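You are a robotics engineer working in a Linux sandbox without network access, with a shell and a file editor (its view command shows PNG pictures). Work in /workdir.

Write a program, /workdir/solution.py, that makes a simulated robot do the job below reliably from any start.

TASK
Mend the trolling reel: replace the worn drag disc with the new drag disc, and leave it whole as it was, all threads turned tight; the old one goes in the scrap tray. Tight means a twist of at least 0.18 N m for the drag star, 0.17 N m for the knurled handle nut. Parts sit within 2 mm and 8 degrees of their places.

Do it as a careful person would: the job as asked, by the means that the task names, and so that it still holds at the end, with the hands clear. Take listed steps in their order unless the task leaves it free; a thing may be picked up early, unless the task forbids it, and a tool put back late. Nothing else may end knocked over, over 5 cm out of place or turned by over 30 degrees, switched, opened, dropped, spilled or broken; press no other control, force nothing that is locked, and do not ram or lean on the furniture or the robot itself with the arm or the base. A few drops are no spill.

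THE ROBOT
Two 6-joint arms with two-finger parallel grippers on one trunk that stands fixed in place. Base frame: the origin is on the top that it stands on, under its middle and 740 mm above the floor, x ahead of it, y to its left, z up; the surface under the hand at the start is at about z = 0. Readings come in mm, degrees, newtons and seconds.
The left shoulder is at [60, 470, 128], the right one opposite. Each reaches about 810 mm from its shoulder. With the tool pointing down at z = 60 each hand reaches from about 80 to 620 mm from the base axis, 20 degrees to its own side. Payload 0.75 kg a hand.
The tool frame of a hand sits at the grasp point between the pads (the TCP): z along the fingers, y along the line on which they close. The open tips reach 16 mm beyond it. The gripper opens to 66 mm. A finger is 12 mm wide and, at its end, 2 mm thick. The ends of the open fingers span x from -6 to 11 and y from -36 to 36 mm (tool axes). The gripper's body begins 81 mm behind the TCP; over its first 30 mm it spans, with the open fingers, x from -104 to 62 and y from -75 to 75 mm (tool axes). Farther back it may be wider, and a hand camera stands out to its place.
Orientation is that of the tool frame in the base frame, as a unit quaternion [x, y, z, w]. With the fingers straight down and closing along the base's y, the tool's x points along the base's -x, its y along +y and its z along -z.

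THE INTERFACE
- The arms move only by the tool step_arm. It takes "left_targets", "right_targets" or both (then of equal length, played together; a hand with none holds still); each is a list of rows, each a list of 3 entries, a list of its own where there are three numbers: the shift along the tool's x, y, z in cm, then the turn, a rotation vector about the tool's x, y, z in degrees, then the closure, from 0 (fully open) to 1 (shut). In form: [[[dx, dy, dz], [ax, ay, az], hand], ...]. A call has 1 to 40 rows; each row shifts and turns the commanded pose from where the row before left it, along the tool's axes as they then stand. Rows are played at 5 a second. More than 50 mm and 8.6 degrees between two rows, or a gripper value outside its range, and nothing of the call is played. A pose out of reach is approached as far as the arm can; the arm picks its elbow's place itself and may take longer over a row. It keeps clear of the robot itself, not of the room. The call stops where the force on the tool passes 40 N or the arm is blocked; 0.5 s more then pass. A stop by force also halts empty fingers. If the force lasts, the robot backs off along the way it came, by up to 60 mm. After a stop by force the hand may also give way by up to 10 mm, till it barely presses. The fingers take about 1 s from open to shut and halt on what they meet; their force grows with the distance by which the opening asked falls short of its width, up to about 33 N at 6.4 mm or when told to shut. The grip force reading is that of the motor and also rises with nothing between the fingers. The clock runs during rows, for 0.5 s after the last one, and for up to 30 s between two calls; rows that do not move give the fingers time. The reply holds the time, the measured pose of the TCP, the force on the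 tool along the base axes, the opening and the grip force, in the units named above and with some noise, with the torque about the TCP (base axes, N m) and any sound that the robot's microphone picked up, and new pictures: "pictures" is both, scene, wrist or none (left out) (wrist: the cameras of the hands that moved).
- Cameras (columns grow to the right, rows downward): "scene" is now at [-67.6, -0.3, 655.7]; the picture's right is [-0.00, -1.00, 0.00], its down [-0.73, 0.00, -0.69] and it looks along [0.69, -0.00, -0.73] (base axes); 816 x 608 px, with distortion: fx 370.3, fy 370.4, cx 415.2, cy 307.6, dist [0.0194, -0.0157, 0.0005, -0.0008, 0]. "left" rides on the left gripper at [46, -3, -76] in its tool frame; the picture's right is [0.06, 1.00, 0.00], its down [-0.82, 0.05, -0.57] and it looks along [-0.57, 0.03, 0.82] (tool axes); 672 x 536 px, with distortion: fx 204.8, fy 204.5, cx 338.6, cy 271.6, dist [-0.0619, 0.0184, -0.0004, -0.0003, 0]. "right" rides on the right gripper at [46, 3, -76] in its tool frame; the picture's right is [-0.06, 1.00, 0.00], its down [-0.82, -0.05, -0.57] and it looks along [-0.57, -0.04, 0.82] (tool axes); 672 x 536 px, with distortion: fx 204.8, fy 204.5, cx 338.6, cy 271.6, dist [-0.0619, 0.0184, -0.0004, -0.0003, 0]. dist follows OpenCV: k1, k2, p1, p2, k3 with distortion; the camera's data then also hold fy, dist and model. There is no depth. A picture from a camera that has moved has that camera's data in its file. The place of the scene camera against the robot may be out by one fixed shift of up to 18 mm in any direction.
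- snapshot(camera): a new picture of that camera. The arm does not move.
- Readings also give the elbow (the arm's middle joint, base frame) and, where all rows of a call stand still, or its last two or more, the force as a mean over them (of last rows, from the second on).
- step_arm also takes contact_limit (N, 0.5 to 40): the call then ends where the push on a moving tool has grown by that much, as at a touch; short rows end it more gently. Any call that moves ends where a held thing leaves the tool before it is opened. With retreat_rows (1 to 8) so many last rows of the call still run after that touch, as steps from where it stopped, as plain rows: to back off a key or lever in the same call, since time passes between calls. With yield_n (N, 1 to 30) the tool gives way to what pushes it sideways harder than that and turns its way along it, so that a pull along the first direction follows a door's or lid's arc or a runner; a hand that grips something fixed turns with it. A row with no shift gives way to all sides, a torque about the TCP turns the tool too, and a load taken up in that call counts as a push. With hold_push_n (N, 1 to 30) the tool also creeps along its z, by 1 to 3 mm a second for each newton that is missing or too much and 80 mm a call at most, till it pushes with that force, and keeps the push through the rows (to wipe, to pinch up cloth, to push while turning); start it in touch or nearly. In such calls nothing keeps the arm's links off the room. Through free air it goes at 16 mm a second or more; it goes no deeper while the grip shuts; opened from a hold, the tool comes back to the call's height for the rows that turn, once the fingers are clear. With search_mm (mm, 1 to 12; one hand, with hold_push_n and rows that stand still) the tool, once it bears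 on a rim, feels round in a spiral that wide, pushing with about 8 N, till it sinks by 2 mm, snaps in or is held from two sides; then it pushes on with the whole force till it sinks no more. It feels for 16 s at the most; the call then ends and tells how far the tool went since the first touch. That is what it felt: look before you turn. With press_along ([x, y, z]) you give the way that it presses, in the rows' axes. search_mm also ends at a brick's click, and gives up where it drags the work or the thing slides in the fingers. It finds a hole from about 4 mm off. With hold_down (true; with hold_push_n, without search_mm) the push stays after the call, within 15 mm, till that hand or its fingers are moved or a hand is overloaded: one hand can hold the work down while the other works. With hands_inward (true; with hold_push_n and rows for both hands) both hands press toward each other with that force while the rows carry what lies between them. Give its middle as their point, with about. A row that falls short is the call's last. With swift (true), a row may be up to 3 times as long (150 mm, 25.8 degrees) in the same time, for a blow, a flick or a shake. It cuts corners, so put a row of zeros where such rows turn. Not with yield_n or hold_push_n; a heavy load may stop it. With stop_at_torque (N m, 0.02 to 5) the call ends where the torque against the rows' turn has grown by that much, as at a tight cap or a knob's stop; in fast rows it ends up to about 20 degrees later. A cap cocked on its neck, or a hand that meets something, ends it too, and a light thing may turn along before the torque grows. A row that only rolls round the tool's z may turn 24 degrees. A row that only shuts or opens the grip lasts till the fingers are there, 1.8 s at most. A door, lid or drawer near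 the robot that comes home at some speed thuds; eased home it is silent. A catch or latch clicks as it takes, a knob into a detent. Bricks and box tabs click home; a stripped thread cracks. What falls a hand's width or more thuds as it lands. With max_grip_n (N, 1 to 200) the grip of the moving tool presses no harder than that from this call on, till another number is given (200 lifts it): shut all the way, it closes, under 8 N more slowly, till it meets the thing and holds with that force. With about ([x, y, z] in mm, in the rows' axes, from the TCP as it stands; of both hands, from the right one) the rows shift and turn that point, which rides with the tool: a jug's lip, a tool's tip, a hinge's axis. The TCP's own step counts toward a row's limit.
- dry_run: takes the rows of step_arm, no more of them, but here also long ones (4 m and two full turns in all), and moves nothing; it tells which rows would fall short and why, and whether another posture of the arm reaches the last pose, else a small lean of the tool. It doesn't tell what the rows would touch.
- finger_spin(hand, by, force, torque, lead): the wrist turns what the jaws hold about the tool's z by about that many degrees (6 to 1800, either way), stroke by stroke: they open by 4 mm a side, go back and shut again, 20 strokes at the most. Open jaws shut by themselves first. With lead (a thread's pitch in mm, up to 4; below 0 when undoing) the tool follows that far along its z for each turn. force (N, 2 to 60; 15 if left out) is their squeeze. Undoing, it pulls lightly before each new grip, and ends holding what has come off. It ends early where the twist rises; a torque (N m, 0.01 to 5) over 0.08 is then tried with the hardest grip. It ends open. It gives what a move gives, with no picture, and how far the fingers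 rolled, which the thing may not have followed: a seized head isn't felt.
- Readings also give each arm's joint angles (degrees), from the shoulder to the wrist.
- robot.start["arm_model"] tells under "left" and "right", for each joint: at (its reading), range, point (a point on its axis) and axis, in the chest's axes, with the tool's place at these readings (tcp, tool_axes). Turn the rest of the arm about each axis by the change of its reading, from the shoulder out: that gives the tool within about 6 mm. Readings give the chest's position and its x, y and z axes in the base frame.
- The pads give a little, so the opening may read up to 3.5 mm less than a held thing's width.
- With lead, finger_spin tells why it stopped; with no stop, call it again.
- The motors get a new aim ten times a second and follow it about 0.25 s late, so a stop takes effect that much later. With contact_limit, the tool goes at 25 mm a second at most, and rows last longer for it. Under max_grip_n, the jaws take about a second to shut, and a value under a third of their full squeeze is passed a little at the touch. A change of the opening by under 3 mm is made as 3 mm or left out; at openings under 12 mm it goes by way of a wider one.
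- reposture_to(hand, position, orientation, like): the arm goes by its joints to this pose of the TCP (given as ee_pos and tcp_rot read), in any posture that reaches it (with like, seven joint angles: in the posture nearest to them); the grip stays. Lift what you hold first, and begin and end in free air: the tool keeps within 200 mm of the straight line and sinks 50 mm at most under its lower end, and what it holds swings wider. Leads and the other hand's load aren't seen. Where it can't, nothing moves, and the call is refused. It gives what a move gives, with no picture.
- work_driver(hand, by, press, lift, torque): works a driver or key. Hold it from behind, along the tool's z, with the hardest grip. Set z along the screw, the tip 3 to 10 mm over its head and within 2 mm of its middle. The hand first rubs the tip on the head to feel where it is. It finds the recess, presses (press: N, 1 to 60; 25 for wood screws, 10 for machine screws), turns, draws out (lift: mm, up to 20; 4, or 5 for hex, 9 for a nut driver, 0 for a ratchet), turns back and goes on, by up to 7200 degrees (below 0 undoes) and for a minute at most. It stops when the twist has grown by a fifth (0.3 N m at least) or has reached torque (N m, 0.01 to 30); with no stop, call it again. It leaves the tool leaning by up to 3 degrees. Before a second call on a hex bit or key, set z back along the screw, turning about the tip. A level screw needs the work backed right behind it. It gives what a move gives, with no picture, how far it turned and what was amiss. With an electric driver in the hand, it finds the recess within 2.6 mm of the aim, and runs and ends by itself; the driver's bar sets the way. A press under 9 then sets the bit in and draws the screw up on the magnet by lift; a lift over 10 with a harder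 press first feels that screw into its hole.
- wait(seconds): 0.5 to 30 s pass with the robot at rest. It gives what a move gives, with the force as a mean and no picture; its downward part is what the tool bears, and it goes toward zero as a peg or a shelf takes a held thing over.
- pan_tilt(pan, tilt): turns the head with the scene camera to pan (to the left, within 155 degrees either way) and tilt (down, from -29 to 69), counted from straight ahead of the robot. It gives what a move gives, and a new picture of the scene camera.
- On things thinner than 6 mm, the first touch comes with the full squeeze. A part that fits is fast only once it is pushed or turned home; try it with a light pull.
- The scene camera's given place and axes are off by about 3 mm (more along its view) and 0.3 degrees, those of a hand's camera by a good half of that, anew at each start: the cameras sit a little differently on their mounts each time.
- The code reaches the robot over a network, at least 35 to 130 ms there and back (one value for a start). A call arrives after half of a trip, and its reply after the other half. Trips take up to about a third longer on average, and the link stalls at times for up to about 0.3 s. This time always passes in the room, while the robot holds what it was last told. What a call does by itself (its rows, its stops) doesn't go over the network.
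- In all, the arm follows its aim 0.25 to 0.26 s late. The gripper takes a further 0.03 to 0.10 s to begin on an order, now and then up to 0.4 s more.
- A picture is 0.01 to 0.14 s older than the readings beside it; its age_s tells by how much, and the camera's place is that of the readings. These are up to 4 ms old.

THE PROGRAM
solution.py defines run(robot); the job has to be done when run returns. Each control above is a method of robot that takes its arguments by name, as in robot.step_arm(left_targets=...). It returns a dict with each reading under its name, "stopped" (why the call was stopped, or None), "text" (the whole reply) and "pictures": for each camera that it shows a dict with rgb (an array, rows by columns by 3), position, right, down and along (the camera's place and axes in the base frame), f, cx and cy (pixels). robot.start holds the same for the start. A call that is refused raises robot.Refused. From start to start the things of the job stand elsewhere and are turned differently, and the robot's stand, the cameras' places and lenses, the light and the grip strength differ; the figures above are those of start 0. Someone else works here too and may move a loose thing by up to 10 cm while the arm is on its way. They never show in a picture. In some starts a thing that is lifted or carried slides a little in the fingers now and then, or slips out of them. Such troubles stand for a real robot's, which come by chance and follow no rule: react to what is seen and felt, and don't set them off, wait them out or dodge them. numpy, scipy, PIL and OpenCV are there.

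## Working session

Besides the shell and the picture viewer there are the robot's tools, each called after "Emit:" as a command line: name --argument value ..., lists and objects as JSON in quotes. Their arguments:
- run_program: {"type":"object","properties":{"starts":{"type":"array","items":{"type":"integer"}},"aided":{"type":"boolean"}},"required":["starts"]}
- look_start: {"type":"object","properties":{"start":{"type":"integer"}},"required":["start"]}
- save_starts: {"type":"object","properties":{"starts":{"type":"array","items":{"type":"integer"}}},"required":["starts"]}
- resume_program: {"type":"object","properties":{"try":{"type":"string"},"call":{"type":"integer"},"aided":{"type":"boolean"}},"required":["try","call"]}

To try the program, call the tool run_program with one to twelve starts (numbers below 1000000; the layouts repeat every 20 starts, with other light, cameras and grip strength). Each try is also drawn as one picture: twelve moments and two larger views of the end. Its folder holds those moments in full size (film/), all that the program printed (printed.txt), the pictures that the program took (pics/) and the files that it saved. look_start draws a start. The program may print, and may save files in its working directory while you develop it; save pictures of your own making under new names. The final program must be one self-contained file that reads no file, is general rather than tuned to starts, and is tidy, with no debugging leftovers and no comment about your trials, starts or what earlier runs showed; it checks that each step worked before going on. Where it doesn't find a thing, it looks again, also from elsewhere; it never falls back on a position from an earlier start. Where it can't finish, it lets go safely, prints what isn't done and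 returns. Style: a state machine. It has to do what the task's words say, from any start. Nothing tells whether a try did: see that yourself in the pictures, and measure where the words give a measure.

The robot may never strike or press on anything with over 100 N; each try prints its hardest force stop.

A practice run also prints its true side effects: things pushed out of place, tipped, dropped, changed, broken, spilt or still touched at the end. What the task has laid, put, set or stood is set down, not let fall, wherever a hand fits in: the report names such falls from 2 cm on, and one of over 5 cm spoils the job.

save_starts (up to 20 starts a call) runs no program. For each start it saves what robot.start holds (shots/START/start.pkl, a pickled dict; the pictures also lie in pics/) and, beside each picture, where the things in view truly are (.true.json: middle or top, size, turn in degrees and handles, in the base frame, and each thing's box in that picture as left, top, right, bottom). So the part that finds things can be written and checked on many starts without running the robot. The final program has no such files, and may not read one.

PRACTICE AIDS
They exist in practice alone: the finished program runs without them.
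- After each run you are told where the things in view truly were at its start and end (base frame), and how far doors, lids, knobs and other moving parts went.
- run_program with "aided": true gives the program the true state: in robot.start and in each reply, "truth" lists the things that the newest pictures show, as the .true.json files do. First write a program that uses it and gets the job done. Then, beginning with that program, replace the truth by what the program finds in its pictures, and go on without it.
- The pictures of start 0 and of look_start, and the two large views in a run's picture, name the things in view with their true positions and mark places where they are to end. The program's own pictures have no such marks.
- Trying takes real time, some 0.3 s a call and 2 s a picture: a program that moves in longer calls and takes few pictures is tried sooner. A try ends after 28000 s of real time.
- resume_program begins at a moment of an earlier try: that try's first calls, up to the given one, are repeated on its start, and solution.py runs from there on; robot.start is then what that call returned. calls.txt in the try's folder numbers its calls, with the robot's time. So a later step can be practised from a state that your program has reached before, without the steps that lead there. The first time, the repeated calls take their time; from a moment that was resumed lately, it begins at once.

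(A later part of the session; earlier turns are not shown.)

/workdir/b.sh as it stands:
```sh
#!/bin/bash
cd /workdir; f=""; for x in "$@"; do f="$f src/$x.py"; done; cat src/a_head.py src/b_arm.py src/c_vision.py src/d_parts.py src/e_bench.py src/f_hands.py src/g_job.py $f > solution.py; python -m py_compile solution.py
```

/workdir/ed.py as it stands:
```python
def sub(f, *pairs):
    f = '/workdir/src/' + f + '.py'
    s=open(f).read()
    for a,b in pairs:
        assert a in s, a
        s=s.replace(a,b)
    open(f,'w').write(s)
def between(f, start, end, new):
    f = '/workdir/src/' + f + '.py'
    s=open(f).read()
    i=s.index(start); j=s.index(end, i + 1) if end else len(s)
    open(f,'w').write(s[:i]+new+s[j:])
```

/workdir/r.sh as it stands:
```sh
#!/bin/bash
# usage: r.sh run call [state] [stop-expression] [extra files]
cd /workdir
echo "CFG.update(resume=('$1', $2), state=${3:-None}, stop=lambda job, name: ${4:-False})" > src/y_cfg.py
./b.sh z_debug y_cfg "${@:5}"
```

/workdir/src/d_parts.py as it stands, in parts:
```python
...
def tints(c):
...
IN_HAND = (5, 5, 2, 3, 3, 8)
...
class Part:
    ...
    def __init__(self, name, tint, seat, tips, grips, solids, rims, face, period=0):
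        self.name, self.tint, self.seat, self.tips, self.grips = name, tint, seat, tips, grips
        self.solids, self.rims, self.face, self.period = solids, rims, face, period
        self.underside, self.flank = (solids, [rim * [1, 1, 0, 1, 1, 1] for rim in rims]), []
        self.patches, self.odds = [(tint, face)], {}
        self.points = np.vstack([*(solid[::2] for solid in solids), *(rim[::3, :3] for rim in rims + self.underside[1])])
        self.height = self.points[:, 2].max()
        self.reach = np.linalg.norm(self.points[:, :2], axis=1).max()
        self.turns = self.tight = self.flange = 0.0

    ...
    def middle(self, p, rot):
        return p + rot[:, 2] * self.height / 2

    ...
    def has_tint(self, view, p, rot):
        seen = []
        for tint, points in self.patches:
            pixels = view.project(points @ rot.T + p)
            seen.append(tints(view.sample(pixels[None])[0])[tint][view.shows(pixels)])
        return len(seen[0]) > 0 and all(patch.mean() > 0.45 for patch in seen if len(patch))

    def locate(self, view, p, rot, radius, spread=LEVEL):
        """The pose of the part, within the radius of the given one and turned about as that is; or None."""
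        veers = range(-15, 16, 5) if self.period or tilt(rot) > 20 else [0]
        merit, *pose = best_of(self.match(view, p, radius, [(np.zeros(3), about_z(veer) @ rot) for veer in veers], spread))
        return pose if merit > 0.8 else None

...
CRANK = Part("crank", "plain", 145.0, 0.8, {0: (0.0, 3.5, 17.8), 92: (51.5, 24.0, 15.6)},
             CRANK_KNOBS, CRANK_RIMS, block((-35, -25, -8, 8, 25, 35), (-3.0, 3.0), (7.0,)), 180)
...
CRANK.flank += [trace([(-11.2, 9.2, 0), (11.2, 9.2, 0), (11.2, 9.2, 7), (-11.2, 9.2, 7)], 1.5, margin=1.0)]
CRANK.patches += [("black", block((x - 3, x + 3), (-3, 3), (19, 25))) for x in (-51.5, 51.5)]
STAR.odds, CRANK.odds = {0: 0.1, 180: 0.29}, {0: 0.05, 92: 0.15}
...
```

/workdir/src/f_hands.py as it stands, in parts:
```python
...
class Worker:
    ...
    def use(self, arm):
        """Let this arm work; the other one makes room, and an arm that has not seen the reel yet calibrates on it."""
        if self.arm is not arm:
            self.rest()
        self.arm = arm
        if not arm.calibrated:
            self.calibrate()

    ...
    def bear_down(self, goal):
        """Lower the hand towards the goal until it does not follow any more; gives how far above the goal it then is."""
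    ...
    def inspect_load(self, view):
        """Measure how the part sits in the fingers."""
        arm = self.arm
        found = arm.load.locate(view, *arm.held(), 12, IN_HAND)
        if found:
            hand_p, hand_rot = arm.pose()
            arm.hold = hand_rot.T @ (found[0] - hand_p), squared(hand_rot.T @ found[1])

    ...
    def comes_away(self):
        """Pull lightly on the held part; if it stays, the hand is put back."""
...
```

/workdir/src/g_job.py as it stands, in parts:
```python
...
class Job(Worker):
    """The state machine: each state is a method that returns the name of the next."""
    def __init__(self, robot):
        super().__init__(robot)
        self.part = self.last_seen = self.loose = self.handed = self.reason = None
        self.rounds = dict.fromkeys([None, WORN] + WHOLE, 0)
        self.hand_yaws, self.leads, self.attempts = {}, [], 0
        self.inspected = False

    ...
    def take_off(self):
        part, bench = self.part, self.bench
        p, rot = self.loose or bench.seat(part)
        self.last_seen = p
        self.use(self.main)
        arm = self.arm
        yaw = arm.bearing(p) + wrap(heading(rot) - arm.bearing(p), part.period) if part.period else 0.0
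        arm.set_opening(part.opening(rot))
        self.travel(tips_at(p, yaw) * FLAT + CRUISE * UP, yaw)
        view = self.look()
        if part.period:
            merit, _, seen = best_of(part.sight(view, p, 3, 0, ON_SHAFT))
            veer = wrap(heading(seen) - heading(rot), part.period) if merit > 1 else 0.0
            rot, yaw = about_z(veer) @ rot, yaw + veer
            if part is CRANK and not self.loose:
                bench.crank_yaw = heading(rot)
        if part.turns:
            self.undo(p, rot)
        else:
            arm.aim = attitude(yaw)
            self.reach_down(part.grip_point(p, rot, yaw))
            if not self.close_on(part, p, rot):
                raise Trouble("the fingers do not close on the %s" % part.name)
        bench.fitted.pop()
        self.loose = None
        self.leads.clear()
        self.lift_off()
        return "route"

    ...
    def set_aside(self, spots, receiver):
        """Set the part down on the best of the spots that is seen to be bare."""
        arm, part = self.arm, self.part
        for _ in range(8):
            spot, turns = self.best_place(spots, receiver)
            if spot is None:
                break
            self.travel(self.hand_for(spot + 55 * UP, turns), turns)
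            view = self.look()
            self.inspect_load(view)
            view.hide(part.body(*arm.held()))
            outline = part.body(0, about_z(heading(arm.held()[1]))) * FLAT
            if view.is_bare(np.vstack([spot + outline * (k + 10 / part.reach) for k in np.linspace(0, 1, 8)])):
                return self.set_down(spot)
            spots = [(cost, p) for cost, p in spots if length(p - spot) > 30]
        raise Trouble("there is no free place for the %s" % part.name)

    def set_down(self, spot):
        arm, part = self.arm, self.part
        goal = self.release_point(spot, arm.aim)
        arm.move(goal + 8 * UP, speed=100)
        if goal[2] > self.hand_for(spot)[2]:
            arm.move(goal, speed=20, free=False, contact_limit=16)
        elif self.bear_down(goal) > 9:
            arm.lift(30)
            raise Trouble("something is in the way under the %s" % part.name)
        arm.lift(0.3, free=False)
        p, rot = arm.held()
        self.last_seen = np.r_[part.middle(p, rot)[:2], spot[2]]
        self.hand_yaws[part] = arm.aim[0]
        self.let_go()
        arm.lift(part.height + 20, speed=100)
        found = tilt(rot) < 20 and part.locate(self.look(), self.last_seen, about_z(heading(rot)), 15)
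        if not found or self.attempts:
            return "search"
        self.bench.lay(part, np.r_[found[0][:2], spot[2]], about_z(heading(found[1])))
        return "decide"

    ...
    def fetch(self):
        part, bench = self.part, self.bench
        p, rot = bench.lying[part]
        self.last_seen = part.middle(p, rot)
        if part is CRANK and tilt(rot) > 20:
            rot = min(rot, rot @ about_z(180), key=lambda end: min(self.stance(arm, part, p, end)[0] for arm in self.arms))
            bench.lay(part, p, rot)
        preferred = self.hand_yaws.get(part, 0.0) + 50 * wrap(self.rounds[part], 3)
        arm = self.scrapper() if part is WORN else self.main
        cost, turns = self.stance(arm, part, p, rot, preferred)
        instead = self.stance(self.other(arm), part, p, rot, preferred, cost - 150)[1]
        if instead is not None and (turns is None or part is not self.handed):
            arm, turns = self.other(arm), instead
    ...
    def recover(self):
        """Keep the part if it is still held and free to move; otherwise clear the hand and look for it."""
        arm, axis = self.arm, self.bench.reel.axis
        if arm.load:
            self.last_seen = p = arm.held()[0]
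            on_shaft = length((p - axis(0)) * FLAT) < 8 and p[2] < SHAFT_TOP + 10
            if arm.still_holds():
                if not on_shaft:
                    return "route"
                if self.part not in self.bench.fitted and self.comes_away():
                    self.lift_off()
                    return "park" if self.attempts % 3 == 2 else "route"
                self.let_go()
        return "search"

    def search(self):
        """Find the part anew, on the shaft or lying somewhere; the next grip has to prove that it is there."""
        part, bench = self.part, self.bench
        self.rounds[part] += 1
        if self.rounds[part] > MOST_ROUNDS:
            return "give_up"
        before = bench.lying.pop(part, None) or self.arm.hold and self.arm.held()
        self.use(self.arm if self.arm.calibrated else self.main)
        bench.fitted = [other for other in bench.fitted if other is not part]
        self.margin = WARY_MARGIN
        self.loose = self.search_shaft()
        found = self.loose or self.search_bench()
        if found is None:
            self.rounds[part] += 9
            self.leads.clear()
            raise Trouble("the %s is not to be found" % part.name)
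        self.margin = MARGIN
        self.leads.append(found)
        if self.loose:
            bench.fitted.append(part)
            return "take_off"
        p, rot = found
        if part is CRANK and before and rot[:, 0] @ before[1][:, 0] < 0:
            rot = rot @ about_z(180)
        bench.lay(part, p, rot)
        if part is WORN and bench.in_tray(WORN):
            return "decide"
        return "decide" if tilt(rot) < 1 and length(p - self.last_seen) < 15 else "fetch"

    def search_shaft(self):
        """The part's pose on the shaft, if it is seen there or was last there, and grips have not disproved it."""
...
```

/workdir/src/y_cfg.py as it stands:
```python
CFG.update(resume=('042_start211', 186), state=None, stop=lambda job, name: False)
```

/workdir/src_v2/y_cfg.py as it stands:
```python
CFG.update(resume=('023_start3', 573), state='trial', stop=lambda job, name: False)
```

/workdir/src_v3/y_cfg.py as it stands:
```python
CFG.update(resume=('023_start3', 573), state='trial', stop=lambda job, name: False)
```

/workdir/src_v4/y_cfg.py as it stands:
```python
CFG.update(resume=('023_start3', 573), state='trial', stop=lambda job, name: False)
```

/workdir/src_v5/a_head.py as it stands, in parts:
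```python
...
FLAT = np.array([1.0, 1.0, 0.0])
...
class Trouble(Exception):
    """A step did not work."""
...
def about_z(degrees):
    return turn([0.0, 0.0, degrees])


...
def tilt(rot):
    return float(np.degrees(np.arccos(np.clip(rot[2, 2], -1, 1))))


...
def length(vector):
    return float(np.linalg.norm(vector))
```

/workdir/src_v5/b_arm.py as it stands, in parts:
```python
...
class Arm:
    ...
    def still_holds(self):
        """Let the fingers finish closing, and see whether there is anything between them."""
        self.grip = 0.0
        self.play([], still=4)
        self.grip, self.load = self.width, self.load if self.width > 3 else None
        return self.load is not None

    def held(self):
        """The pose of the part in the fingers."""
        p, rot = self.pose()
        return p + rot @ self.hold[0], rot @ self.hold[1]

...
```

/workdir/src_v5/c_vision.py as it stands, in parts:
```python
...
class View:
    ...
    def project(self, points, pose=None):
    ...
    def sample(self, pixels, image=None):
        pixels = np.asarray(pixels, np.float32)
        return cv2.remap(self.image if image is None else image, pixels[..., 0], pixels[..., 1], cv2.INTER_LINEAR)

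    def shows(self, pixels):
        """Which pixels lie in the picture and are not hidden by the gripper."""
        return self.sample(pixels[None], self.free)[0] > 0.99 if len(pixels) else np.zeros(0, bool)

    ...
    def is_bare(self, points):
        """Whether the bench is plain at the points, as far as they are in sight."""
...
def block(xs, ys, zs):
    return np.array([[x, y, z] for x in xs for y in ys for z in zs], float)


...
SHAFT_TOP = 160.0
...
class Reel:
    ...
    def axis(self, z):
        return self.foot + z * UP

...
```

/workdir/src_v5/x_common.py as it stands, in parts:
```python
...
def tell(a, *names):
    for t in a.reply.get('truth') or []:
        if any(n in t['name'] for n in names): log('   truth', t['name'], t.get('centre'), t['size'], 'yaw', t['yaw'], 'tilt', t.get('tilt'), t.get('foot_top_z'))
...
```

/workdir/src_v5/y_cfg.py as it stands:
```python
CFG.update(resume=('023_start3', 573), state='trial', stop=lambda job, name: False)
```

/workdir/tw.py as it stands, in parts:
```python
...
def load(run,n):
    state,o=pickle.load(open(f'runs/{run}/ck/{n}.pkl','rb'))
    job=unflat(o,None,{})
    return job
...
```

View /workdir/v/a.png

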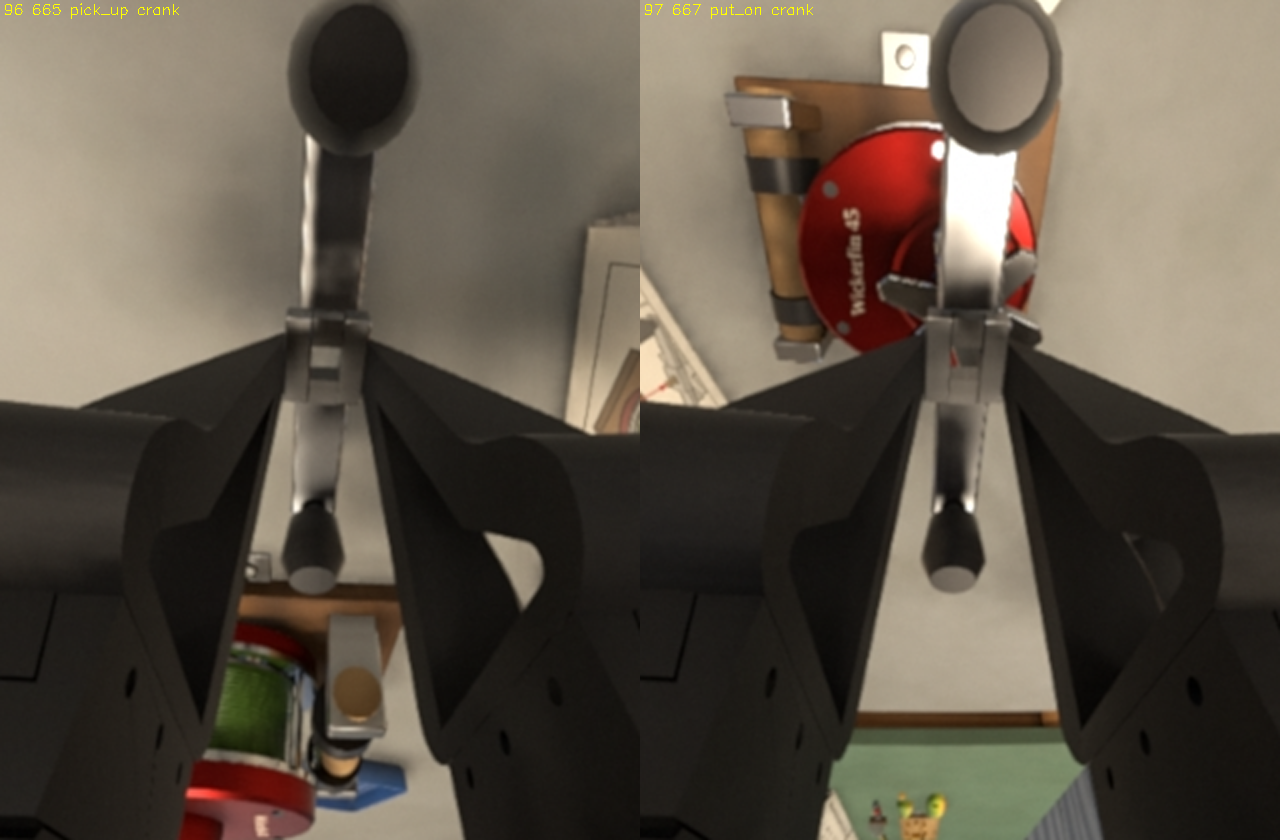

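```bash
cd /workdir; cat > e15.py <<'EOF'
from ed import *
sub('d_parts',
 ("self.patches, self.odds = [(tint, face)], {}", "self.patches, self.odds = [(tint, face, 0.45)], {}"),
 ('''        seen = []
        for tint, points in self.patches:
            pixels = view.project(points @ rot.T + p)
            seen.append(tints(view.sample(pixels[None])[0])[tint][view.shows(pixels)])
        return len(seen[0]) > 0 and all(patch.mean() > 0.45 for patch in seen if len(patch))
''', '''        for tint, points, share in self.patches:
            pixels = view.project(points @ rot.T + p)
            seen = tints(view.sample(pixels[None])[0])[tint][view.shows(pixels)]
            if seen.mean() < share if len(seen) else points is self.face:
                return False
        return True
'''),
 ('''CRANK.patches += [("black", block((x - 3, x + 3), (-3, 3), (19, 25))) for x in (-51.5, 51.5)]''',
  '''CRANK.patches += [("black", block((-54.5, -48.5, 48.5, 54.5), (-3, 3), (13, 19, 25)), 0.28)]'''),
 ('''        veers = range(-15, 16, 5) if self.period or tilt(rot) > 20 else [0]
''', '''        veers = np.arange(-3, 4) * (5 if radius < 25 else 10) if self.period or tilt(rot) > 20 else [0]
'''))
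sub('f_hands',
 ('''        found = arm.load.locate(view, *arm.held(), 12, IN_HAND)
''', '''        found = arm.load.locate(view, *arm.held(), 12, IN_HAND)
        if not found and abs(arm.grip - arm.load.grips[0][2]) > 2.5:
            found = arm.load.locate(view, *arm.held(), 26, IN_HAND)
'''))
sub('g_job',
 ('''            raise Trouble("the fingers do not close on the %s" % part.name)
        for _ in range(int(part.turns * 2) + 4):
''', '''            raise Trouble("the fingers do not close on the %s" % part.name)
        if self.loose and self.comes_away():
            return
        for _ in range(int(part.turns * 2) + 4):
'''),
 ('''        """Set the part down on the best of the spots that is seen to be bare."""
        arm, part = self.arm, self.part
        for _ in range(8):
''', '''        """Set the part down on the best of the spots that is seen to be bare; where none looks so, touch has to tell."""
        arm, part = self.arm, self.part
        for tries in range(8):
'''),
 ('''            if view.is_bare(np.vstack([spot + outline * (k + 10 / part.reach) for k in np.linspace(0, 1, 8)])):
''', '''            room = np.vstack([spot + outline * (k + 10 / part.reach) for k in np.linspace(0, 1, 8)])
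            if view.is_bare(room) or tries > 3 and self.rounds[part] > 2:
'''),
 ("elif self.bear_down(goal) > 9:", "elif self.bear_down(goal) > 9 + self.rounds[part]:"),
 ('''            self.last_seen = p = arm.held()[0]
            on_shaft = length((p - axis(0)) * FLAT) < 8 and p[2] < SHAFT_TOP + 10
            if arm.still_holds():
                if not on_shaft:
                    return "route"
                if self.part not in self.bench.fitted and self.comes_away():
''', '''            p, grip = arm.held()[0], arm.grip
            on_shaft = length((p - axis(0)) * FLAT) < 25 and p[2] < SHAFT_TOP + 10
            self.last_seen = axis(p[2]) if on_shaft else p
            if arm.still_holds():
                if not on_shaft:
                    return "route"
                if self.part not in self.bench.fitted and arm.grip > grip - 3 and self.comes_away():
'''),
 ('''        self.leads.append(found)
        if self.loose:
            bench.fitted.append(part)
            return "take_off"
        p, rot = found
        if part is CRANK and before and rot[:, 0] @ before[1][:, 0] < 0:
            rot = rot @ about_z(180)
''', '''        p, rot = found
        if part is CRANK and before and rot[:, 0] @ before[1][:, 0] < 0:
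            rot = rot @ about_z(180)
        self.leads.append((p, rot))
        if self.loose:
            self.loose = p, rot
            bench.fitted.append(part)
            return "take_off"
'''))
EOF
python e15.py; sed -n '/def search(self)/,/def search_shaft/p' src/g_job.py
```

```text
    def search(self):
        """Find the part anew, on the shaft or lying somewhere; the next grip has to prove that it is there."""
        part, bench = self.part, self.bench
        self.rounds[part] += 1
        if self.rounds[part] > MOST_ROUNDS:
            return "give_up"
        before = bench.lying.pop(part, None) or self.arm.hold and self.arm.held()
        self.use(self.arm if self.arm.calibrated else self.main)
        bench.fitted = [other for other in bench.fitted if other is not part]
        self.margin = WARY_MARGIN
        self.loose = self.search_shaft()
        found = self.loose or self.search_bench()
        if found is None:
            self.rounds[part] += 9
            self.leads.clear()
            raise Trouble("the %s is not to be found" % part.name)
        self.margin = MARGIN
        p, rot = found
        if part is CRANK and before and rot[:, 0] @ before[1][:, 0] < 0:
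            rot = rot @ about_z(180)
        self.leads.append((p, rot))
        if self.loose:
            self.loose = p, rot
            bench.fitted.append(part)
            return "take_off"
        bench.lay(part, p, rot)
        if part is WORN and bench.in_tray(WORN):
            return "decide"
        return "decide" if tilt(rot) < 1 and length(p - self.last_seen) < 15 else "fetch"

    def search_shaft(self):
```

```bash
cd /workdir; cat > e16.py <<'EOF'
from ed import *
sub('g_job',
 ("self.part = self.last_seen = self.loose", "self.part = self.last_seen = self.last_axes = self.loose"),
 ('''        self.last_seen = p
        self.use(self.main)
''', '''        self.last_seen, self.last_axes = p, rot
        self.use(self.main)
'''),
 ("self.last_seen = np.r_[part.middle(p, rot)[:2], spot[2]]", "self.last_seen, self.last_axes = np.r_[part.middle(p, rot)[:2], spot[2]], rot"),
 ("        self.last_seen = part.middle(p, rot)\n", "        self.last_seen, self.last_axes = part.middle(p, rot), rot\n"),
 ("p, grip = arm.held()[0], arm.grip", "(p, self.last_axes), grip = arm.held(), arm.grip"),
 ('''        before = bench.lying.pop(part, None) or self.arm.hold and self.arm.held()
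        self.use(self.arm if self.arm.calibrated else self.main)
''', '''        self.use(self.arm if self.arm.calibrated else self.main)
        bench.lying.pop(part, None)
'''),
 ("if part is CRANK and before and rot[:, 0] @ before[1][:, 0] < 0:", "if part is CRANK and rot[:, 0] @ self.last_axes[:, 0] < 0:"))
EOF
python e16.py; ./b.sh z_debug; python - <<'EOF'
import pickle
s,o=pickle.load(open('/workdir/runs/042_start211/ck/186.pkl','rb')); print(s)
EOF
cat >> src/z_debug.py <<'EOF'
Job.last_axes = np.eye(3)
EOF
./r.sh 042_start211 186 None "name=='take_off' and job.part is SPACER"
```

```text
take_off
```

Emit:
resume_program --try "042_start211" --call 186 --aided true

```text
start 211: the program ran to its end; ended at 333 s after 28 calls; force stops 0; side effects: none; picture: runs/045_start211/film.png
truly, at the start (base frame, mm): new drag disc middle [187.0, -70.0, 19.0], turned -57.0 degrees; drag spring stack middle [250.0, 100.0, 118.0], turned -90.0 degrees; crank handle middle [250.0, 100.0, 160.0], turned -90.0 degrees; gear cover middle [250.0, 100.0, 99.0], turned -90.0 degrees; drag star middle [250.0, 100.0, 138.0], turned -90.0 degrees; knurled handle nut middle [250.0, 100.0, 160.0], turned -90.0 degrees; scrap tray top [334.0, -64.0, 4.0], turned -72.0 degrees; leaflet middle [562.0, 67.0, 133.0], turned -102.0 degrees; scrap tray middle [334.0, -64.0, 11.0], turned -72.0 degrees; white stand middle [187.0, -70.0, 8.0], turned -57.0 degrees
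truly, at the end (base frame, mm): new drag disc middle [187.0, -70.0, 19.0], turned -57.0 degrees; drag spring stack middle [250.0, 100.0, 118.0], turned -90.0 degrees; spacer sleeve middle [250.0, 100.0, 128.0], turned -90.0 degrees; crank handle middle [321.0, 278.0, 15.0], turned -90.0 degrees; gear cover middle [250.0, 100.0, 99.0], turned -90.0 degrees; drag star middle [391.0, 302.0, 5.0], turned 29.0 degrees; knurled handle nut middle [355.0, 372.0, 8.0], turned -15.0 degrees; scrap tray top [334.0, -64.0, 4.0], turned -72.0 degrees; leaflet middle [562.0, 67.0, 133.0], turned -102.0 degrees; scrap tray middle [334.0, -64.0, 11.0], turned -72.0 degrees; white stand middle [187.0, -70.0, 8.0], turned -57.0 degrees; fishing line spool middle [690.0, 600.0, 43.0], turned -90.0 degrees
```

```bash
cd /workdir; grep -v 'reel #' runs/045_start211/log.txt | cut -c1-200;  ./r.sh 042_start211 202 None "name=='take_off' and job.part is SPACER"
```

```text
== take_off drag star [left] call 186 t 0
  close True [55.8] err [0.1 0.3 1. ] p [254.7  95.2 154.8] lean [-0.1 -0. ] yaw -197.8 w 55.8 f [ 2.7 -4.4 -0.9] tw 0.10
  pull True p [254.4  95.2 161.3] lean [0.1 0. ] yaw -197.8 w 55.8 f [-0.4 -1.1 -5.7] tw -0.11
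== park drag star [left] call 202 t 316
  place [402. 300.   0.] [-177.8    0.     0. ]
    locate #2 drag star r 12 at [402.2 301.5  54.8] off [ 1.3 -0.3 -0.5] rot [-2.1 -0.6 59.8] 0.61 | 0.76 true [391 306 53] yaw 29 tilt 1
    hold [ 4.2  0.3 18.3] [  -0.    -0.  -122.8]
  bear above 0.3 err [ 0.3 -1.   0.3] p [398.1 299.2  18.6] lean [0.2 0.1] yaw -177.8 w 55.8 f [ 0.5 -1.4 10.2] tw 0.03
    locate #3 drag star r 15 at [402.3 298.5   0.7] off [ 0.1 -0.4  0.7] rot [ 0.   0.  59.2] 0.63 | 0.64 true [391 302 0] yaw 29 tilt 0
== take_off spacer sleeve [left] call 214 t 333
END call 214 t 332.6
```

Emit:
resume_program --try "042_start211" --call 202 --aided true

```text
start 211: the program ran to its end; ended at 348 s after 19 calls; force stops 0; side effects: none; picture: runs/046_start211/film.png
truly, at the start (base frame, mm): new drag disc middle [187.0, -70.0, 19.0], turned -57.0 degrees; drag spring stack middle [250.0, 100.0, 118.0], turned -90.0 degrees; crank handle middle [250.0, 100.0, 160.0], turned -90.0 degrees; gear cover middle [250.0, 100.0, 99.0], turned -90.0 degrees; drag star middle [250.0, 100.0, 138.0], turned -90.0 degrees; knurled handle nut middle [250.0, 100.0, 160.0], turned -90.0 degrees; scrap tray top [334.0, -64.0, 4.0], turned -72.0 degrees; leaflet middle [562.0, 67.0, 133.0], turned -102.0 degrees; scrap tray middle [334.0, -64.0, 11.0], turned -72.0 degrees; white stand middle [187.0, -70.0, 8.0], turned -57.0 degrees
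truly, at the end (base frame, mm): new drag disc middle [187.0, -70.0, 19.0], turned -57.0 degrees; drag spring stack middle [250.0, 100.0, 118.0], turned -90.0 degrees; spacer sleeve middle [250.0, 100.0, 128.0], turned -90.0 degrees; crank handle middle [321.0, 278.0, 15.0], turned -90.0 degrees; gear cover middle [250.0, 100.0, 99.0], turned -90.0 degrees; drag star middle [394.0, 315.0, 5.0], turned 7.0 degrees; knurled handle nut middle [355.0, 372.0, 8.0], turned -15.0 degrees; scrap tray top [334.0, -64.0, 4.0], turned -72.0 degrees; leaflet middle [562.0, 67.0, 133.0], turned -102.0 degrees; scrap tray middle [334.0, -64.0, 11.0], turned -72.0 degrees; fishing line spool middle [690.0, 600.0, 43.0], turned -90.0 degrees
```

```bash
cd /workdir; grep -v 'reel #' runs/046_start211/log.txt | cut -c1-200 | head -40
```

```text
== park drag star [left] call 202 t 0
  place [402. 312.   0.] [-125.9    0.     0. ]
    locate #0 drag star r 12 NONE | true [407 326 48] yaw 4 tilt 1
    locate #0 drag star r 26 at [417.  320.7  48. ] off [15.4  9.1 -5.8] rot [-0.8  1.2 93.8] 0.73 | 0.81 true [407 326 48] yaw 4 tilt 1
    hold [18.7  7.1 22. ] [  -0.    -0.  -140.2]
  bear above -1.0 err [ 1.  -1.3 -1. ] p [386.3 299.7  20.9] lean [0.6 0.1] yaw -125.7 w 29.8 f [ 0.3 -1.2 13.5] tw -0.03
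    locate #1 drag star r 15 NONE 0.60 | 0.67 true [394 315 0] yaw 7 tilt 0
== search drag star [left] call 214 t 334
    on shaft #1 None 0.60 | 0.67 true [394 315 0] yaw 7 tilt 0
    likeliest #2 [403.2 309.6   0. ] 70  1.26 [406.  308.9   7. ] tilt 180 yaw 37 true [394 315 0] yaw 7 tilt 0
    likeliest #3 [406.  308.9   2.5] 20  1.25 [405.5 309.5  -1.7] tilt 0 yaw 36 true [394 315 0] yaw 7 tilt 0
    likeliest #4 [406.  308.9   2.5] 20  1.45 [405.1 308.1  -2.9] tilt 0 yaw 37 true [394 315 0] yaw 7 tilt 0
  FOUND 0.00 [405.1 308.1   0. ] tilt 0 yaw 37 true [394 315 0] yaw 7 tilt 0
== take_off spacer sleeve [left] call 221 t 348
END call 221 t 347.9
```

```bash
cd /workdir && cat b.sh && ls && wc -l src/*.py && ./b.sh z_debug && wc -l solution.py
```

```text
#!/bin/bash
cd /workdir; f=""; for x in "$@"; do f="$f src/$x.py"; done; cat src/a_head.py src/b_arm.py src/c_vision.py src/d_parts.py src/e_bench.py src/f_hands.py src/g_job.py $f > solution.py; python -m py_compile solution.py
__pycache__
an.sh
an1.py
an10.py
an11.py
an12.py
an13.py
an2.py
an20.py
an21.py
an3.py
an30.py
an31.py
an32.py
an33.py
an34.py
an35.py
an36.py
an37.py
an38.py
an39.py
an4.py
an40.py
an41.py
an5.py
an6.py
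an7.py
an8.py
an9.py
b.sh
base.py
cam.py
e1.py
e10.py
e11.py
e12.py
e13.py
e14.py
e15.py
e16.py
e2.py
e3.py
e4.py
e5.py
e6.py
e7.py
e8.py
e9.py
ed.py
fit0.pkl
fit0.py
keep
kin.py
lg.sh
mont.py
pics
r.sh
runs
sh.py
shots
sl.sh
solution.py
src
src_v1
src_v2
src_v3
src_v4
src_v5
start0
t1.py
t2.py
tw.py
v
v_layouts.txt
    69 src/a_head.py
   411 src/b_arm.py
   340 src/c_vision.py
   228 src/d_parts.py
   130 src/e_bench.py
   310 src/f_hands.py
   587 src/g_job.py
    24 src/x1.py
    17 src/x10.py
     7 src/x11.py
    25 src/x12.py
    25 src/x13.py
    27 src/x14.py
    19 src/x15.py
    15 src/x16.py
    20 src/x2.py
    41 src/x3.py
    13 src/x4.py
    25 src/x5.py
    25 src/x6.py
    26 src/x7.py
     9 src/x8.py
    14 src/x9.py
    68 src/x_common.py
     1 src/y_cfg.py
   123 src/z_debug.py
  2599 total
2198 solution.py
```

```bash
cd /workdir && cat src/a_head.py src/b_arm.py
```

```text
import cv2
import numpy as np
from scipy.spatial.transform import Rotation

DOWN = np.diag([-1.0, 1.0, -1.0])
UP = np.array([0.0, 0.0, 1.0])
FLAT = np.array([1.0, 1.0, 0.0])
TIP = 16.0
PAD = 3.0
FULL_OPENING = 66.0


class Trouble(Exception):
    """A step did not work."""


def turn(vector):
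    return Rotation.from_rotvec(vector, degrees=True).as_matrix()


def angles(matrix):
    return Rotation.from_matrix(matrix).as_rotvec(degrees=True)


def about_z(degrees):
    return turn([0.0, 0.0, degrees])


def wrap(degrees, period=360.0):
    return (degrees + period / 2) % period - period / 2


def attitude(turns):
    """A hand's attitude: its yaw, then its lean about the level x and y. A number alone is a yaw without lean."""
    return np.r_[turns, 0.0, 0.0][:3]


def hand_axes(turns):
    yaw, *lean = attitude(turns)
    return about_z(yaw) @ turn([*lean, 0.0]) @ DOWN


def tips_at(point, turns):
    """Where the TCP has to be for the middle between the fingertips to be at the point."""
    return point - hand_axes(turns) @ [PAD, 0.0, TIP]


def heading(rot):
    return float(np.degrees(np.arctan2(rot[1, 0], rot[0, 0])))


def tilt(rot):
    return float(np.degrees(np.arccos(np.clip(rot[2, 2], -1, 1))))


def lever(arm):
    """How the end of a lever shifts for each degree that it is turned about x, y and z."""
    return np.cross(np.eye(3), arm).T * np.pi / 180


def square_up(matrix):
    u, _, v = np.linalg.svd(matrix)
    return u @ v


def length(vector):
    return float(np.linalg.norm(vector))


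# ---------------------------------------------------------------- the arm

JOINTS = [0, 1, 3, 4, 5, 6]
WAIST = 75.0
EASY_REACH, FULL_REACH, STRAIGHT = 0.96, 0.984, 0.99
LEAST_RADIUS = 170.0


class Chain:
    """The arm's nominal geometry."""

    def __init__(self, start, side):
        model = start["arm_model"][side]
        chest = np.array(start["chest position"])
        chest[:2] = np.where(abs(chest[:2]) < 1, 0, chest[:2])
        self.home = np.array(model["at"])[JOINTS]
        self.limits = np.array(model["range"])[JOINTS] + [3, -3]
        self.limits[0] = np.clip(self.limits[0], -WAIST, WAIST)
        self.points = np.array(model["point"])[JOINTS] + chest
        axes = np.array(model["axis"])[JOINTS]
        self.axes = axes / np.linalg.norm(axes, axis=1)[:, None]
        self.tcp = np.array(model["tcp"]) + chest
        self.tool = square_up(np.array(model["tool_axes"]).T)

    def links(self, q):
        turns = turn(self.axes * (q - self.home)[:, None])
        rot, shift = np.eye(3), np.zeros(3)
        points, axes = np.empty((6, 3)), np.empty((6, 3))
        for i in range(6):
            points[i], axes[i] = rot @ self.points[i] + shift, rot @ self.axes[i]
            rot = rot @ turns[i]
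            shift = points[i] - rot @ self.points[i]
        return rot @ self.tcp + shift, rot @ self.tool, points, axes

    def pose(self, q):
        return self.links(q)[:2]

    def jacobian(self, q):
        p, _, points, axes = self.links(q)
        return np.vstack([np.cross(axes, p - points).T * np.pi / 180, axes.T])

    def weight(self, q):
        """Gravity's torque on shoulder and elbow, about a usual value."""
        p, _, points, axes = self.links(q)
        middles = np.array([0.35 * points[1] + 0.65 * points[2], (points[2] + points[4]) / 2, (points[4] + p) / 2])
        loads = np.outer([7.8e-3, 7.4e-3, 7.1e-3], -UP)
        return np.array([np.cross(middles - points[1], loads).sum(0) @ axes[1] - 5.5,
                         np.cross(middles[1:] - points[2], loads[1:]).sum(0) @ axes[2] - 3.4])

    def stretch(self, wrist):
        """How straight the arm is with its wrist at that point: 1 at the end of its reach."""
        return length(wrist - self.points[1]) / np.linalg.norm(np.diff(self.points[[1, 2, 4]], axis=0), axis=1).sum()

    def solve(self, p, rot, q, pose=None):
        """Joint angles near q that give the pose, or None."""
        q = np.array(q, float)
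        for _ in range(40):
            p_now, rot_now = (pose or self.pose)(q)
            error = np.r_[p - p_now, angles(rot @ rot_now.T)]
            if abs(error).max() < 0.01:
                return q
            step = np.linalg.lstsq(self.jacobian(q), error, rcond=1e-6)[0]
            q += step * min(1.0, 15.0 / abs(step).max())
        return None


class Calibration:
    """Where hand and camera truly are for given joint readings, learnt from views of the reel and from touch.

    Terms: turn and shift of the arm's foot, joint offsets, joint gains, sag of shoulder and elbow,
    shift and turn of the camera on its mount, and how far red and wood spread in its pictures.
    """

    SPREAD = np.r_[0.8, 0.8, 2.0, 15, 15, 3, 2.5, 1.0, 1.0, 2.5, 2.5, 3.0, [0.4] * 6, 0.15, 0.2,
                   [1.8] * 3, [0.2] * 3, 0.4, 0.4]
    UNMODELLED = np.array([0.3, 0.3, 0.4, 0.08, 0.08, 0.06])

    def __init__(self, chain, mount):
        self.chain, self.mount = chain, mount
        self.terms = np.r_[np.zeros(len(self.SPREAD) - 2), -0.3, -0.3]
        self.prior, self.spread = self.terms.copy(), self.SPREAD.copy()
        self.views, self.touches, self.shifts = [], [], []
        self.anchors, self.weights = np.zeros((0, 3)), np.zeros((0, 6))

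    def _hand(self, q):
        x = self.terms
        true_q = q + x[6:12] + x[12:18] * (q - self.chain.home) / 57.3
        true_q[1:3] += x[18:20] * self.chain.weight(q)
        p, rot = self.chain.pose(true_q)
        foot, lean = self.chain.points[0], turn(x[:3])
        return foot + x[3:6] + lean @ (p - foot), lean @ rot

    def _kernel(self, a, b):
        return np.exp(-((a[:, None] - b[None]) ** 2).sum(-1) / (2 * 90.0 ** 2))

    def hand(self, q):
        p, rot = self._hand(q)
        rest = self._kernel(p[None], self.anchors)[0] @ self.weights
        return p + rest[:3], turn(rest[3:]) @ rot

    def mounted(self):
        return self.mount[0] + self.terms[20:23], turn(self.terms[23:26]) @ self.mount[1]

    def camera(self, q):
        p, rot = self.hand(q)
        offset, tilt = self.mounted()
        return p + rot @ offset, rot @ tilt

    def add_fingers(self, view, width):
        """Take in where a picture shows the open fingers, which tells how the camera sits."""
        shift = camera_shift(view, self.mount, width)
        if shift is not None:
            self.shifts.append(shift)
            self.prior[20:23] = self.terms[20:23] = np.median(self.shifts, axis=0)
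            self.spread[20:23] = 0.3, 0.25, 0.9

    def add_view(self, q, camera_p, camera_rot, covariance, spill):
        """Take in a camera pose; covariance is that of the hand's shift and turn, spill their change with the colours'."""
        rot = camera_rot @ self.mount[1].T
        offset = rot @ self.mount[0]
        optics = np.hstack([np.vstack([rot, np.zeros((3, 3))]), np.vstack([lever(-offset) @ rot, rot]), -spill])
        twins = [i for i, view in enumerate(self.views) if abs(view[0] - q).max() < 4]
        if len(twins) > 1:
            del self.views[twins[0]]
        self.views = self.views[-45:] + [(q.copy(), camera_p - offset, rot, covariance, optics)]
        self._update()

    def add_touch(self, q, height):
        """Take in the TCP's true height."""
        p, rot = self.hand(q)
        self.touches.append((q.copy(), np.r_[p[:2], height], rot, np.diag([50, 50, 0.15, 20, 20, 20]) ** 2, np.zeros((6, 8))))
        self._update()

    def _update(self):
        sights = self.touches + self.views
        n = len(sights)
        self.anchors = np.array([self._hand(sight[0])[0] for sight in sights])
        field = np.kron(self._kernel(self.anchors, self.anchors), np.diag(self.UNMODELLED ** 2))
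        trust = np.ones(n)
        for _ in range(2 if n < 4 else 1):
            misses, slopes = zip(*(self._linearise(*sight) for sight in sights))
            slope = np.vstack(slopes)
            gap = np.concatenate(misses) + slope @ (self.terms - self.prior)
            for _ in range(4):
                total = field + (slope * self.spread ** 2) @ slope.T
                for i, sight in enumerate(sights):
                    total[6 * i:6 * i + 6, 6 * i:6 * i + 6] += sight[3] / trust[i]
                alpha = np.linalg.solve(total, gap)
                scores = np.array([a @ sight[3] @ a / t ** 2 for a, sight, t in zip(alpha.reshape(n, 6), sights, trust)])
                trust = np.minimum(1.0, 10.0 / np.maximum(scores, 1e-6))
            self.terms = self.prior + self.spread ** 2 * (slope.T @ alpha)
        self.weights = alpha.reshape(n, 6) * self.UNMODELLED ** 2

    def _linearise(self, q, seen_p, seen_rot, _, optics):
        p, rot = self._hand(q)
        jac = self.chain.jacobian(q + self.terms[6:12])
        miss = np.r_[seen_p - p, angles(seen_rot @ rot.T)] - optics @ self.terms[20:]
        return miss, np.hstack([np.vstack([lever(p - self.chain.points[0]), np.eye(3)]), np.eye(6, 3),
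                                jac, jac * (q - self.chain.home) / 57.3, jac[:, 1:3] * self.chain.weight(q), optics])


class Friction:
    """Per joint: reading = command + bias + sag * load - slack * direction, learnt as the arm moves."""

    def __init__(self):
        self.x = np.array([[0, 0.22, 0], [0.45, 0.58, 0.2], [0, 0.47, 0], [0, 0.3, 0], [0, 0.2, 0], [0, 0.36, 0]])
        self.cov = np.array([np.diag([0.3, 0.08, 0.06]) ** 2 for _ in range(6)])
        self.cov[[0, 3, 4, 5], 2, 2] = 0

    @staticmethod
    def _rows(load, direction):
        return np.c_[np.ones(6), -direction, [0, load[0], load[1], 0, 0, 0]]

    def lag(self, load, direction):
        return (self._rows(load, direction) * self.x).sum(1)

    def learn(self, load, direction, lag, moved):
        rows = self._rows(load, direction)
        for j in range(6):
            self.cov[j, 0, 0] += 0.03 ** 2
            surprise = lag[j] - rows[j] @ self.x[j]
            if moved[j] or surprise * direction[j] < 0:
                gain = self.cov[j] @ rows[j] / (rows[j] @ self.cov[j] @ rows[j] + 0.1 ** 2)
                self.x[j] += gain * surprise
                self.cov[j] -= np.outer(gain, rows[j] @ self.cov[j])
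        self.x[:, 1] = np.clip(self.x[:, 1], 0.05, 1.2)

    def doubt(self):
        self.cov[:, 0, 0] += 0.4 ** 2


class Arm:
    """One arm, moved by true poses of its TCP."""

    def __init__(self, robot, side):
        self.robot, self.side = robot, side
        self.chain = Chain(robot.start, side)
        self.friction = Friction()
        self.closure = 1 - robot.start[side + "_gripper_width"] / FULL_OPENING
        self.closure = min(1.0, max(0.0, self.closure))
        self.load = self.hold = None
        self.grip, self.calibrated = 0.0, False
        self.idle_twists, self.sounds = [], []
        self.read(robot.start)
        self.command = self.q.copy()
        self.heading = np.zeros(6)
        p, rot = self.chain.pose(self.q)
        picture = robot.start["pictures"].get(side) or robot.snapshot(camera=side)["pictures"][side]
        view = View(picture)
        self.calibration = Calibration(self.chain, (rot.T @ (view.p - p), rot.T @ view.rot))
        self.aim = attitude(self.yaw())

    def read(self, reply):
        self.reply = reply
        rough = np.array(reply[self.side + "_joint angles"])[JOINTS]
        p, rot = self.chain.pose(rough)
        read_rot = Rotation.from_quat(reply[self.side + "_tcp_rot"]).as_matrix()
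        error = np.r_[np.array(reply[self.side + "_ee_pos"]) - p, angles(read_rot @ rot.T), np.zeros(6)]
        scale = np.r_[[10.0] * 3, [20.0] * 3, [25.0] * 6]
        system = np.vstack([self.chain.jacobian(rough), np.eye(6)]) * scale[:, None]
        self.q = rough + np.linalg.lstsq(system, error * scale, rcond=None)[0]
        self.width = reply[self.side + "_gripper_width"]
        self.force = np.array(reply.get(self.side + "_mean force", reply[self.side + "_wrist_force"]))
        self.twist = float(np.array(reply[self.side + "_moment"]) @ read_rot[:, 2])

    def pose(self):
        return self.calibration.hand(self.q)

    def position(self):
        return self.pose()[0]

    def attitude(self):
        """The hand's attitude. Its yaw is not wrapped: it follows the wrist's roll through its whole range."""
        _, _, points, axes = self.chain.links(self.q)
        rough = self.bearing(points[4]) + self.q[5] * np.sign(axes[5, 2])
        rot = self.pose()[1] @ DOWN
        _, _, z, w = Rotation.from_matrix(rot).as_quat()
        yaw = rough + wrap(np.degrees(2 * np.arctan2(z, w)) - rough)
        return np.r_[yaw, angles(about_z(-yaw) @ rot)[:2]]

    def yaw(self):
        return float(self.attitude()[0])

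    def bearing(self, p):
        reach = p - self.chain.points[0]
        return float(np.degrees(np.arctan2(reach[1], reach[0])))

    def radius(self, p):
        return length((p - self.chain.points[0]) * FLAT)

    def stretch(self, p, turns=0.0):
        """How straight the arm is with the TCP at p; above 1 where the waist does not get there."""
        foot, x = self.chain.points[0], self.calibration.terms
        wrist = p - hand_axes(turns)[:, 2] * length(self.chain.tcp - self.chain.points[4])
        wrist = foot + (wrist - foot - x[3:6]) @ turn(x[:3])
        return self.chain.stretch(wrist) + (abs(self.bearing(wrist) * self.chain.axes[0, 2] - x[6]) > WAIST - 0.7)

    def within_reach(self, p, turns=0.0, stretch=FULL_REACH):
        """The point itself, or one near it at its height that the hand gets to."""
        p = p + (p - self.chain.points[0]) * FLAT * max(0.0, LEAST_RADIUS / self.radius(p) - 1)
        for _ in range(60):
            excess = self.stretch(p, turns) - stretch
            if excess <= 0:
                break
            toward = (self.chain.points[0] - p) * FLAT
            if abs(self.bearing(p)) > WAIST - 6 or excess > 0.4:
                toward = np.array([1.0, np.sign(toward[1]), 0.0])
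            p += 4 * toward / length(toward)
        return p

    def yaw_range(self, p):
        """The least and the greatest yaw that the wrist's roll allows with the hand at p."""
        return self.bearing(p) - 160.0, self.bearing(p) + 160.0

    def joints_for(self, p, rot, near=None):
        q = self.chain.solve(np.asarray(p, float), rot, self.q if near is None else near, self.calibration.hand)
        if q is None or (q < self.chain.limits[:, 0]).any() or (q > self.chain.limits[:, 1]).any():
            return None
        return q if self.chain.stretch(self.chain.links(q)[2][4]) < STRAIGHT else None

    def reaches(self, p, turns):
        bearing, axes = self.bearing(p), self.chain.axes
        near = np.array([bearing * np.sign(axes[0, 2]), 10, 70, 0, 60, (turns[0] - bearing) * np.sign(axes[5, 2])])
        return self.joints_for(p, hand_axes(turns), near) is not None

    def rebase(self):
        """After a call that moved the command by itself: take it to lie where the arm is."""
        self.heading = np.zeros(6)
        self.command = self.q - self.friction.lag(self.chain.weight(self.q), self.heading)
        self.friction.doubt()

    def play(self, commands, still=0, **options):
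        """Run joint commands as rows of step_arm; tells whether all were run to the end."""
        rows = []
        for command in commands:
            (p0, rot0), (p1, rot1) = self.chain.pose(self.command), self.chain.pose(command)
            swing = angles(rot0.T @ rot1)
            n = int(max(1, np.ceil(length(p1 - p0) / 48), np.ceil(length(swing) / 8.4)))
            for i in range(n):
                shift = (rot0 @ turn(swing * i / n)).T @ (p1 - p0) / n
                rows.append([(shift / 10).tolist(), (swing / n).tolist(), self.closure])
            self.command = command
        rows += [[[0, 0, 0], [0, 0, 0], self.closure]] * still
        while rows:
            batch, rows = rows[:40], rows[40:]
            if not self.step(batch, **options):
                return False
        return True

    def step(self, rows, **options):
        self.read(self.robot.step_arm(**{self.side + "_targets": rows}, **options))
        self.sounds += [line for line in self.reply["text"].splitlines() if line.startswith("heard")]
        done = not (self.reply["stopped"] or any("out of reach" in key for key in self.reply))
        if not done:
            self.rebase()
        if self.load and self.width < self.grip - 4:
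            raise Trouble("the %s has slipped" % self.load.name)
        return done

    def line(self, poses, speed=150.0):
        """Joint angles, one set a row, along straight lines through poses given as position and attitude."""
        last, q, path = np.r_[self.position(), self.attitude()], self.q, []
        for pose in poses:
            n = int(max(1, np.ceil(length((pose - last)[:3]) * 5 / speed), np.ceil(length((pose - last)[3:]) / 8.4)))
            for between in np.linspace(last, pose, n + 1)[1:]:
                q = self.joints_for(between[:3], hand_axes(between[3:]), q)
                if q is None:
                    return None
                path.append(q)
            last = pose
        return path

    def follow(self, path, free=True, still=1, **options):
        before, last, commands = self.q, self.q, []
        for q in path:
            self.heading = np.where(abs(q - last) > 0.02, np.sign(q - last), self.heading * (last is not before))
            commands.append(q - self.friction.lag(self.chain.weight(q), self.heading))
            last = q
        heading = self.heading
        done = self.play(commands, still, **options)
        if done and free:
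            recent = path[-4] if len(path) > 3 else before
            moved = ((self.q - recent) * heading > 0.12) & ((path[-1] - recent) * heading > 0)
            self.friction.learn(self.chain.weight(self.q), heading, self.q - self.command, moved)
        return done

    def move(self, p, turns=None, speed=60.0, **options):
        """Go straight to p; the attitude stays the one last aimed at, unless another is given."""
        self.aim = self.aim if turns is None else attitude(turns)
        path = self.line([np.r_[p, self.aim]], speed)
        if path is None:
            raise Trouble("a pose is out of the %s arm's reach" % self.side)
        return self.follow(path, **options)

    def lift(self, rise, **options):
        return self.move(self.within_reach(self.position() + rise * UP, self.aim), **options)

    def settle(self, p, within=0.4, tries=4, height=1.0):
        """Close in on a pose in free air; the last bit is made up by the waist and the wrist."""
        rot = hand_axes(self.aim)
        for _ in range(tries):
            p_now, rot_now = self.pose()
            error = np.r_[p - p_now, angles(rot @ rot_now.T)]
            if length(error[:2]) < within and abs(error[2]) < height and length(error[3:5]) < 0.8 and abs(error[5]) < 1:
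                return True
            scale = np.array([10, 10, 2.5 / height, 4, 4, 2])
            system = np.vstack([self.chain.jacobian(self.q) * scale[:, None], np.diag([0.5, 5, 4, 3, 0.5, 0.5])])
            step = np.linalg.lstsq(system, np.r_[error * scale, np.zeros(6)], rcond=None)[0]
            if not self.follow([self.q + np.where(abs(step) > 0.025, step, 0)]):
                break
        return False

    def roll(self, degrees, rise=0.0, step=23.0, still=0, **options):
        """Turn the hand about the middle of its pads (above zero: anticlockwise from above) while it rises."""
        n = int(max(1, np.ceil(abs(degrees) / step)))
        rows = [[[0, 0, -rise / n / 10], [0, 0, -degrees / n], self.closure]] * n
        rows += [[[0, 0, 0], [0, 0, 0], self.closure]] * still
        p, rot = self.chain.pose(self.command)
        turned = rot @ about_z(-degrees)
        near = self.command + np.r_[np.zeros(5), degrees * np.sign(self.chain.links(self.q)[3][5, 2])]
        self.command = self.chain.solve(p - rot[:, 2] * rise + (rot - turned)[:, 0] * PAD, turned, near)
        done = self.step(rows, about=[PAD, 0, 0], **options)
        self.aim = attitude(self.yaw())
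        if not self.load and abs(degrees) > 90:
            self.idle_twists.append(abs(self.twist))
        return done

    def set_opening(self, width, **options):
        self.closure = float(np.clip(1 - width / FULL_OPENING, 0, 1))
        self.play([], still=2, **options)

    def still_holds(self):
        """Let the fingers finish closing, and see whether there is anything between them."""
        self.grip = 0.0
        self.play([], still=4)
        self.grip, self.load = self.width, self.load if self.width > 3 else None
        return self.load is not None

    def held(self):
        """The pose of the part in the fingers."""
        p, rot = self.pose()
        return p + rot @ self.hold[0], rot @ self.hold[1]

    def picture(self):
        reply = self.robot.snapshot(camera=self.side)
        view = View(reply["pictures"][self.side])
        view.p, view.rot = self.calibration.camera(self.q)
        hide_fingers(view, self.calibration.mounted(), self.width)
        return view
```

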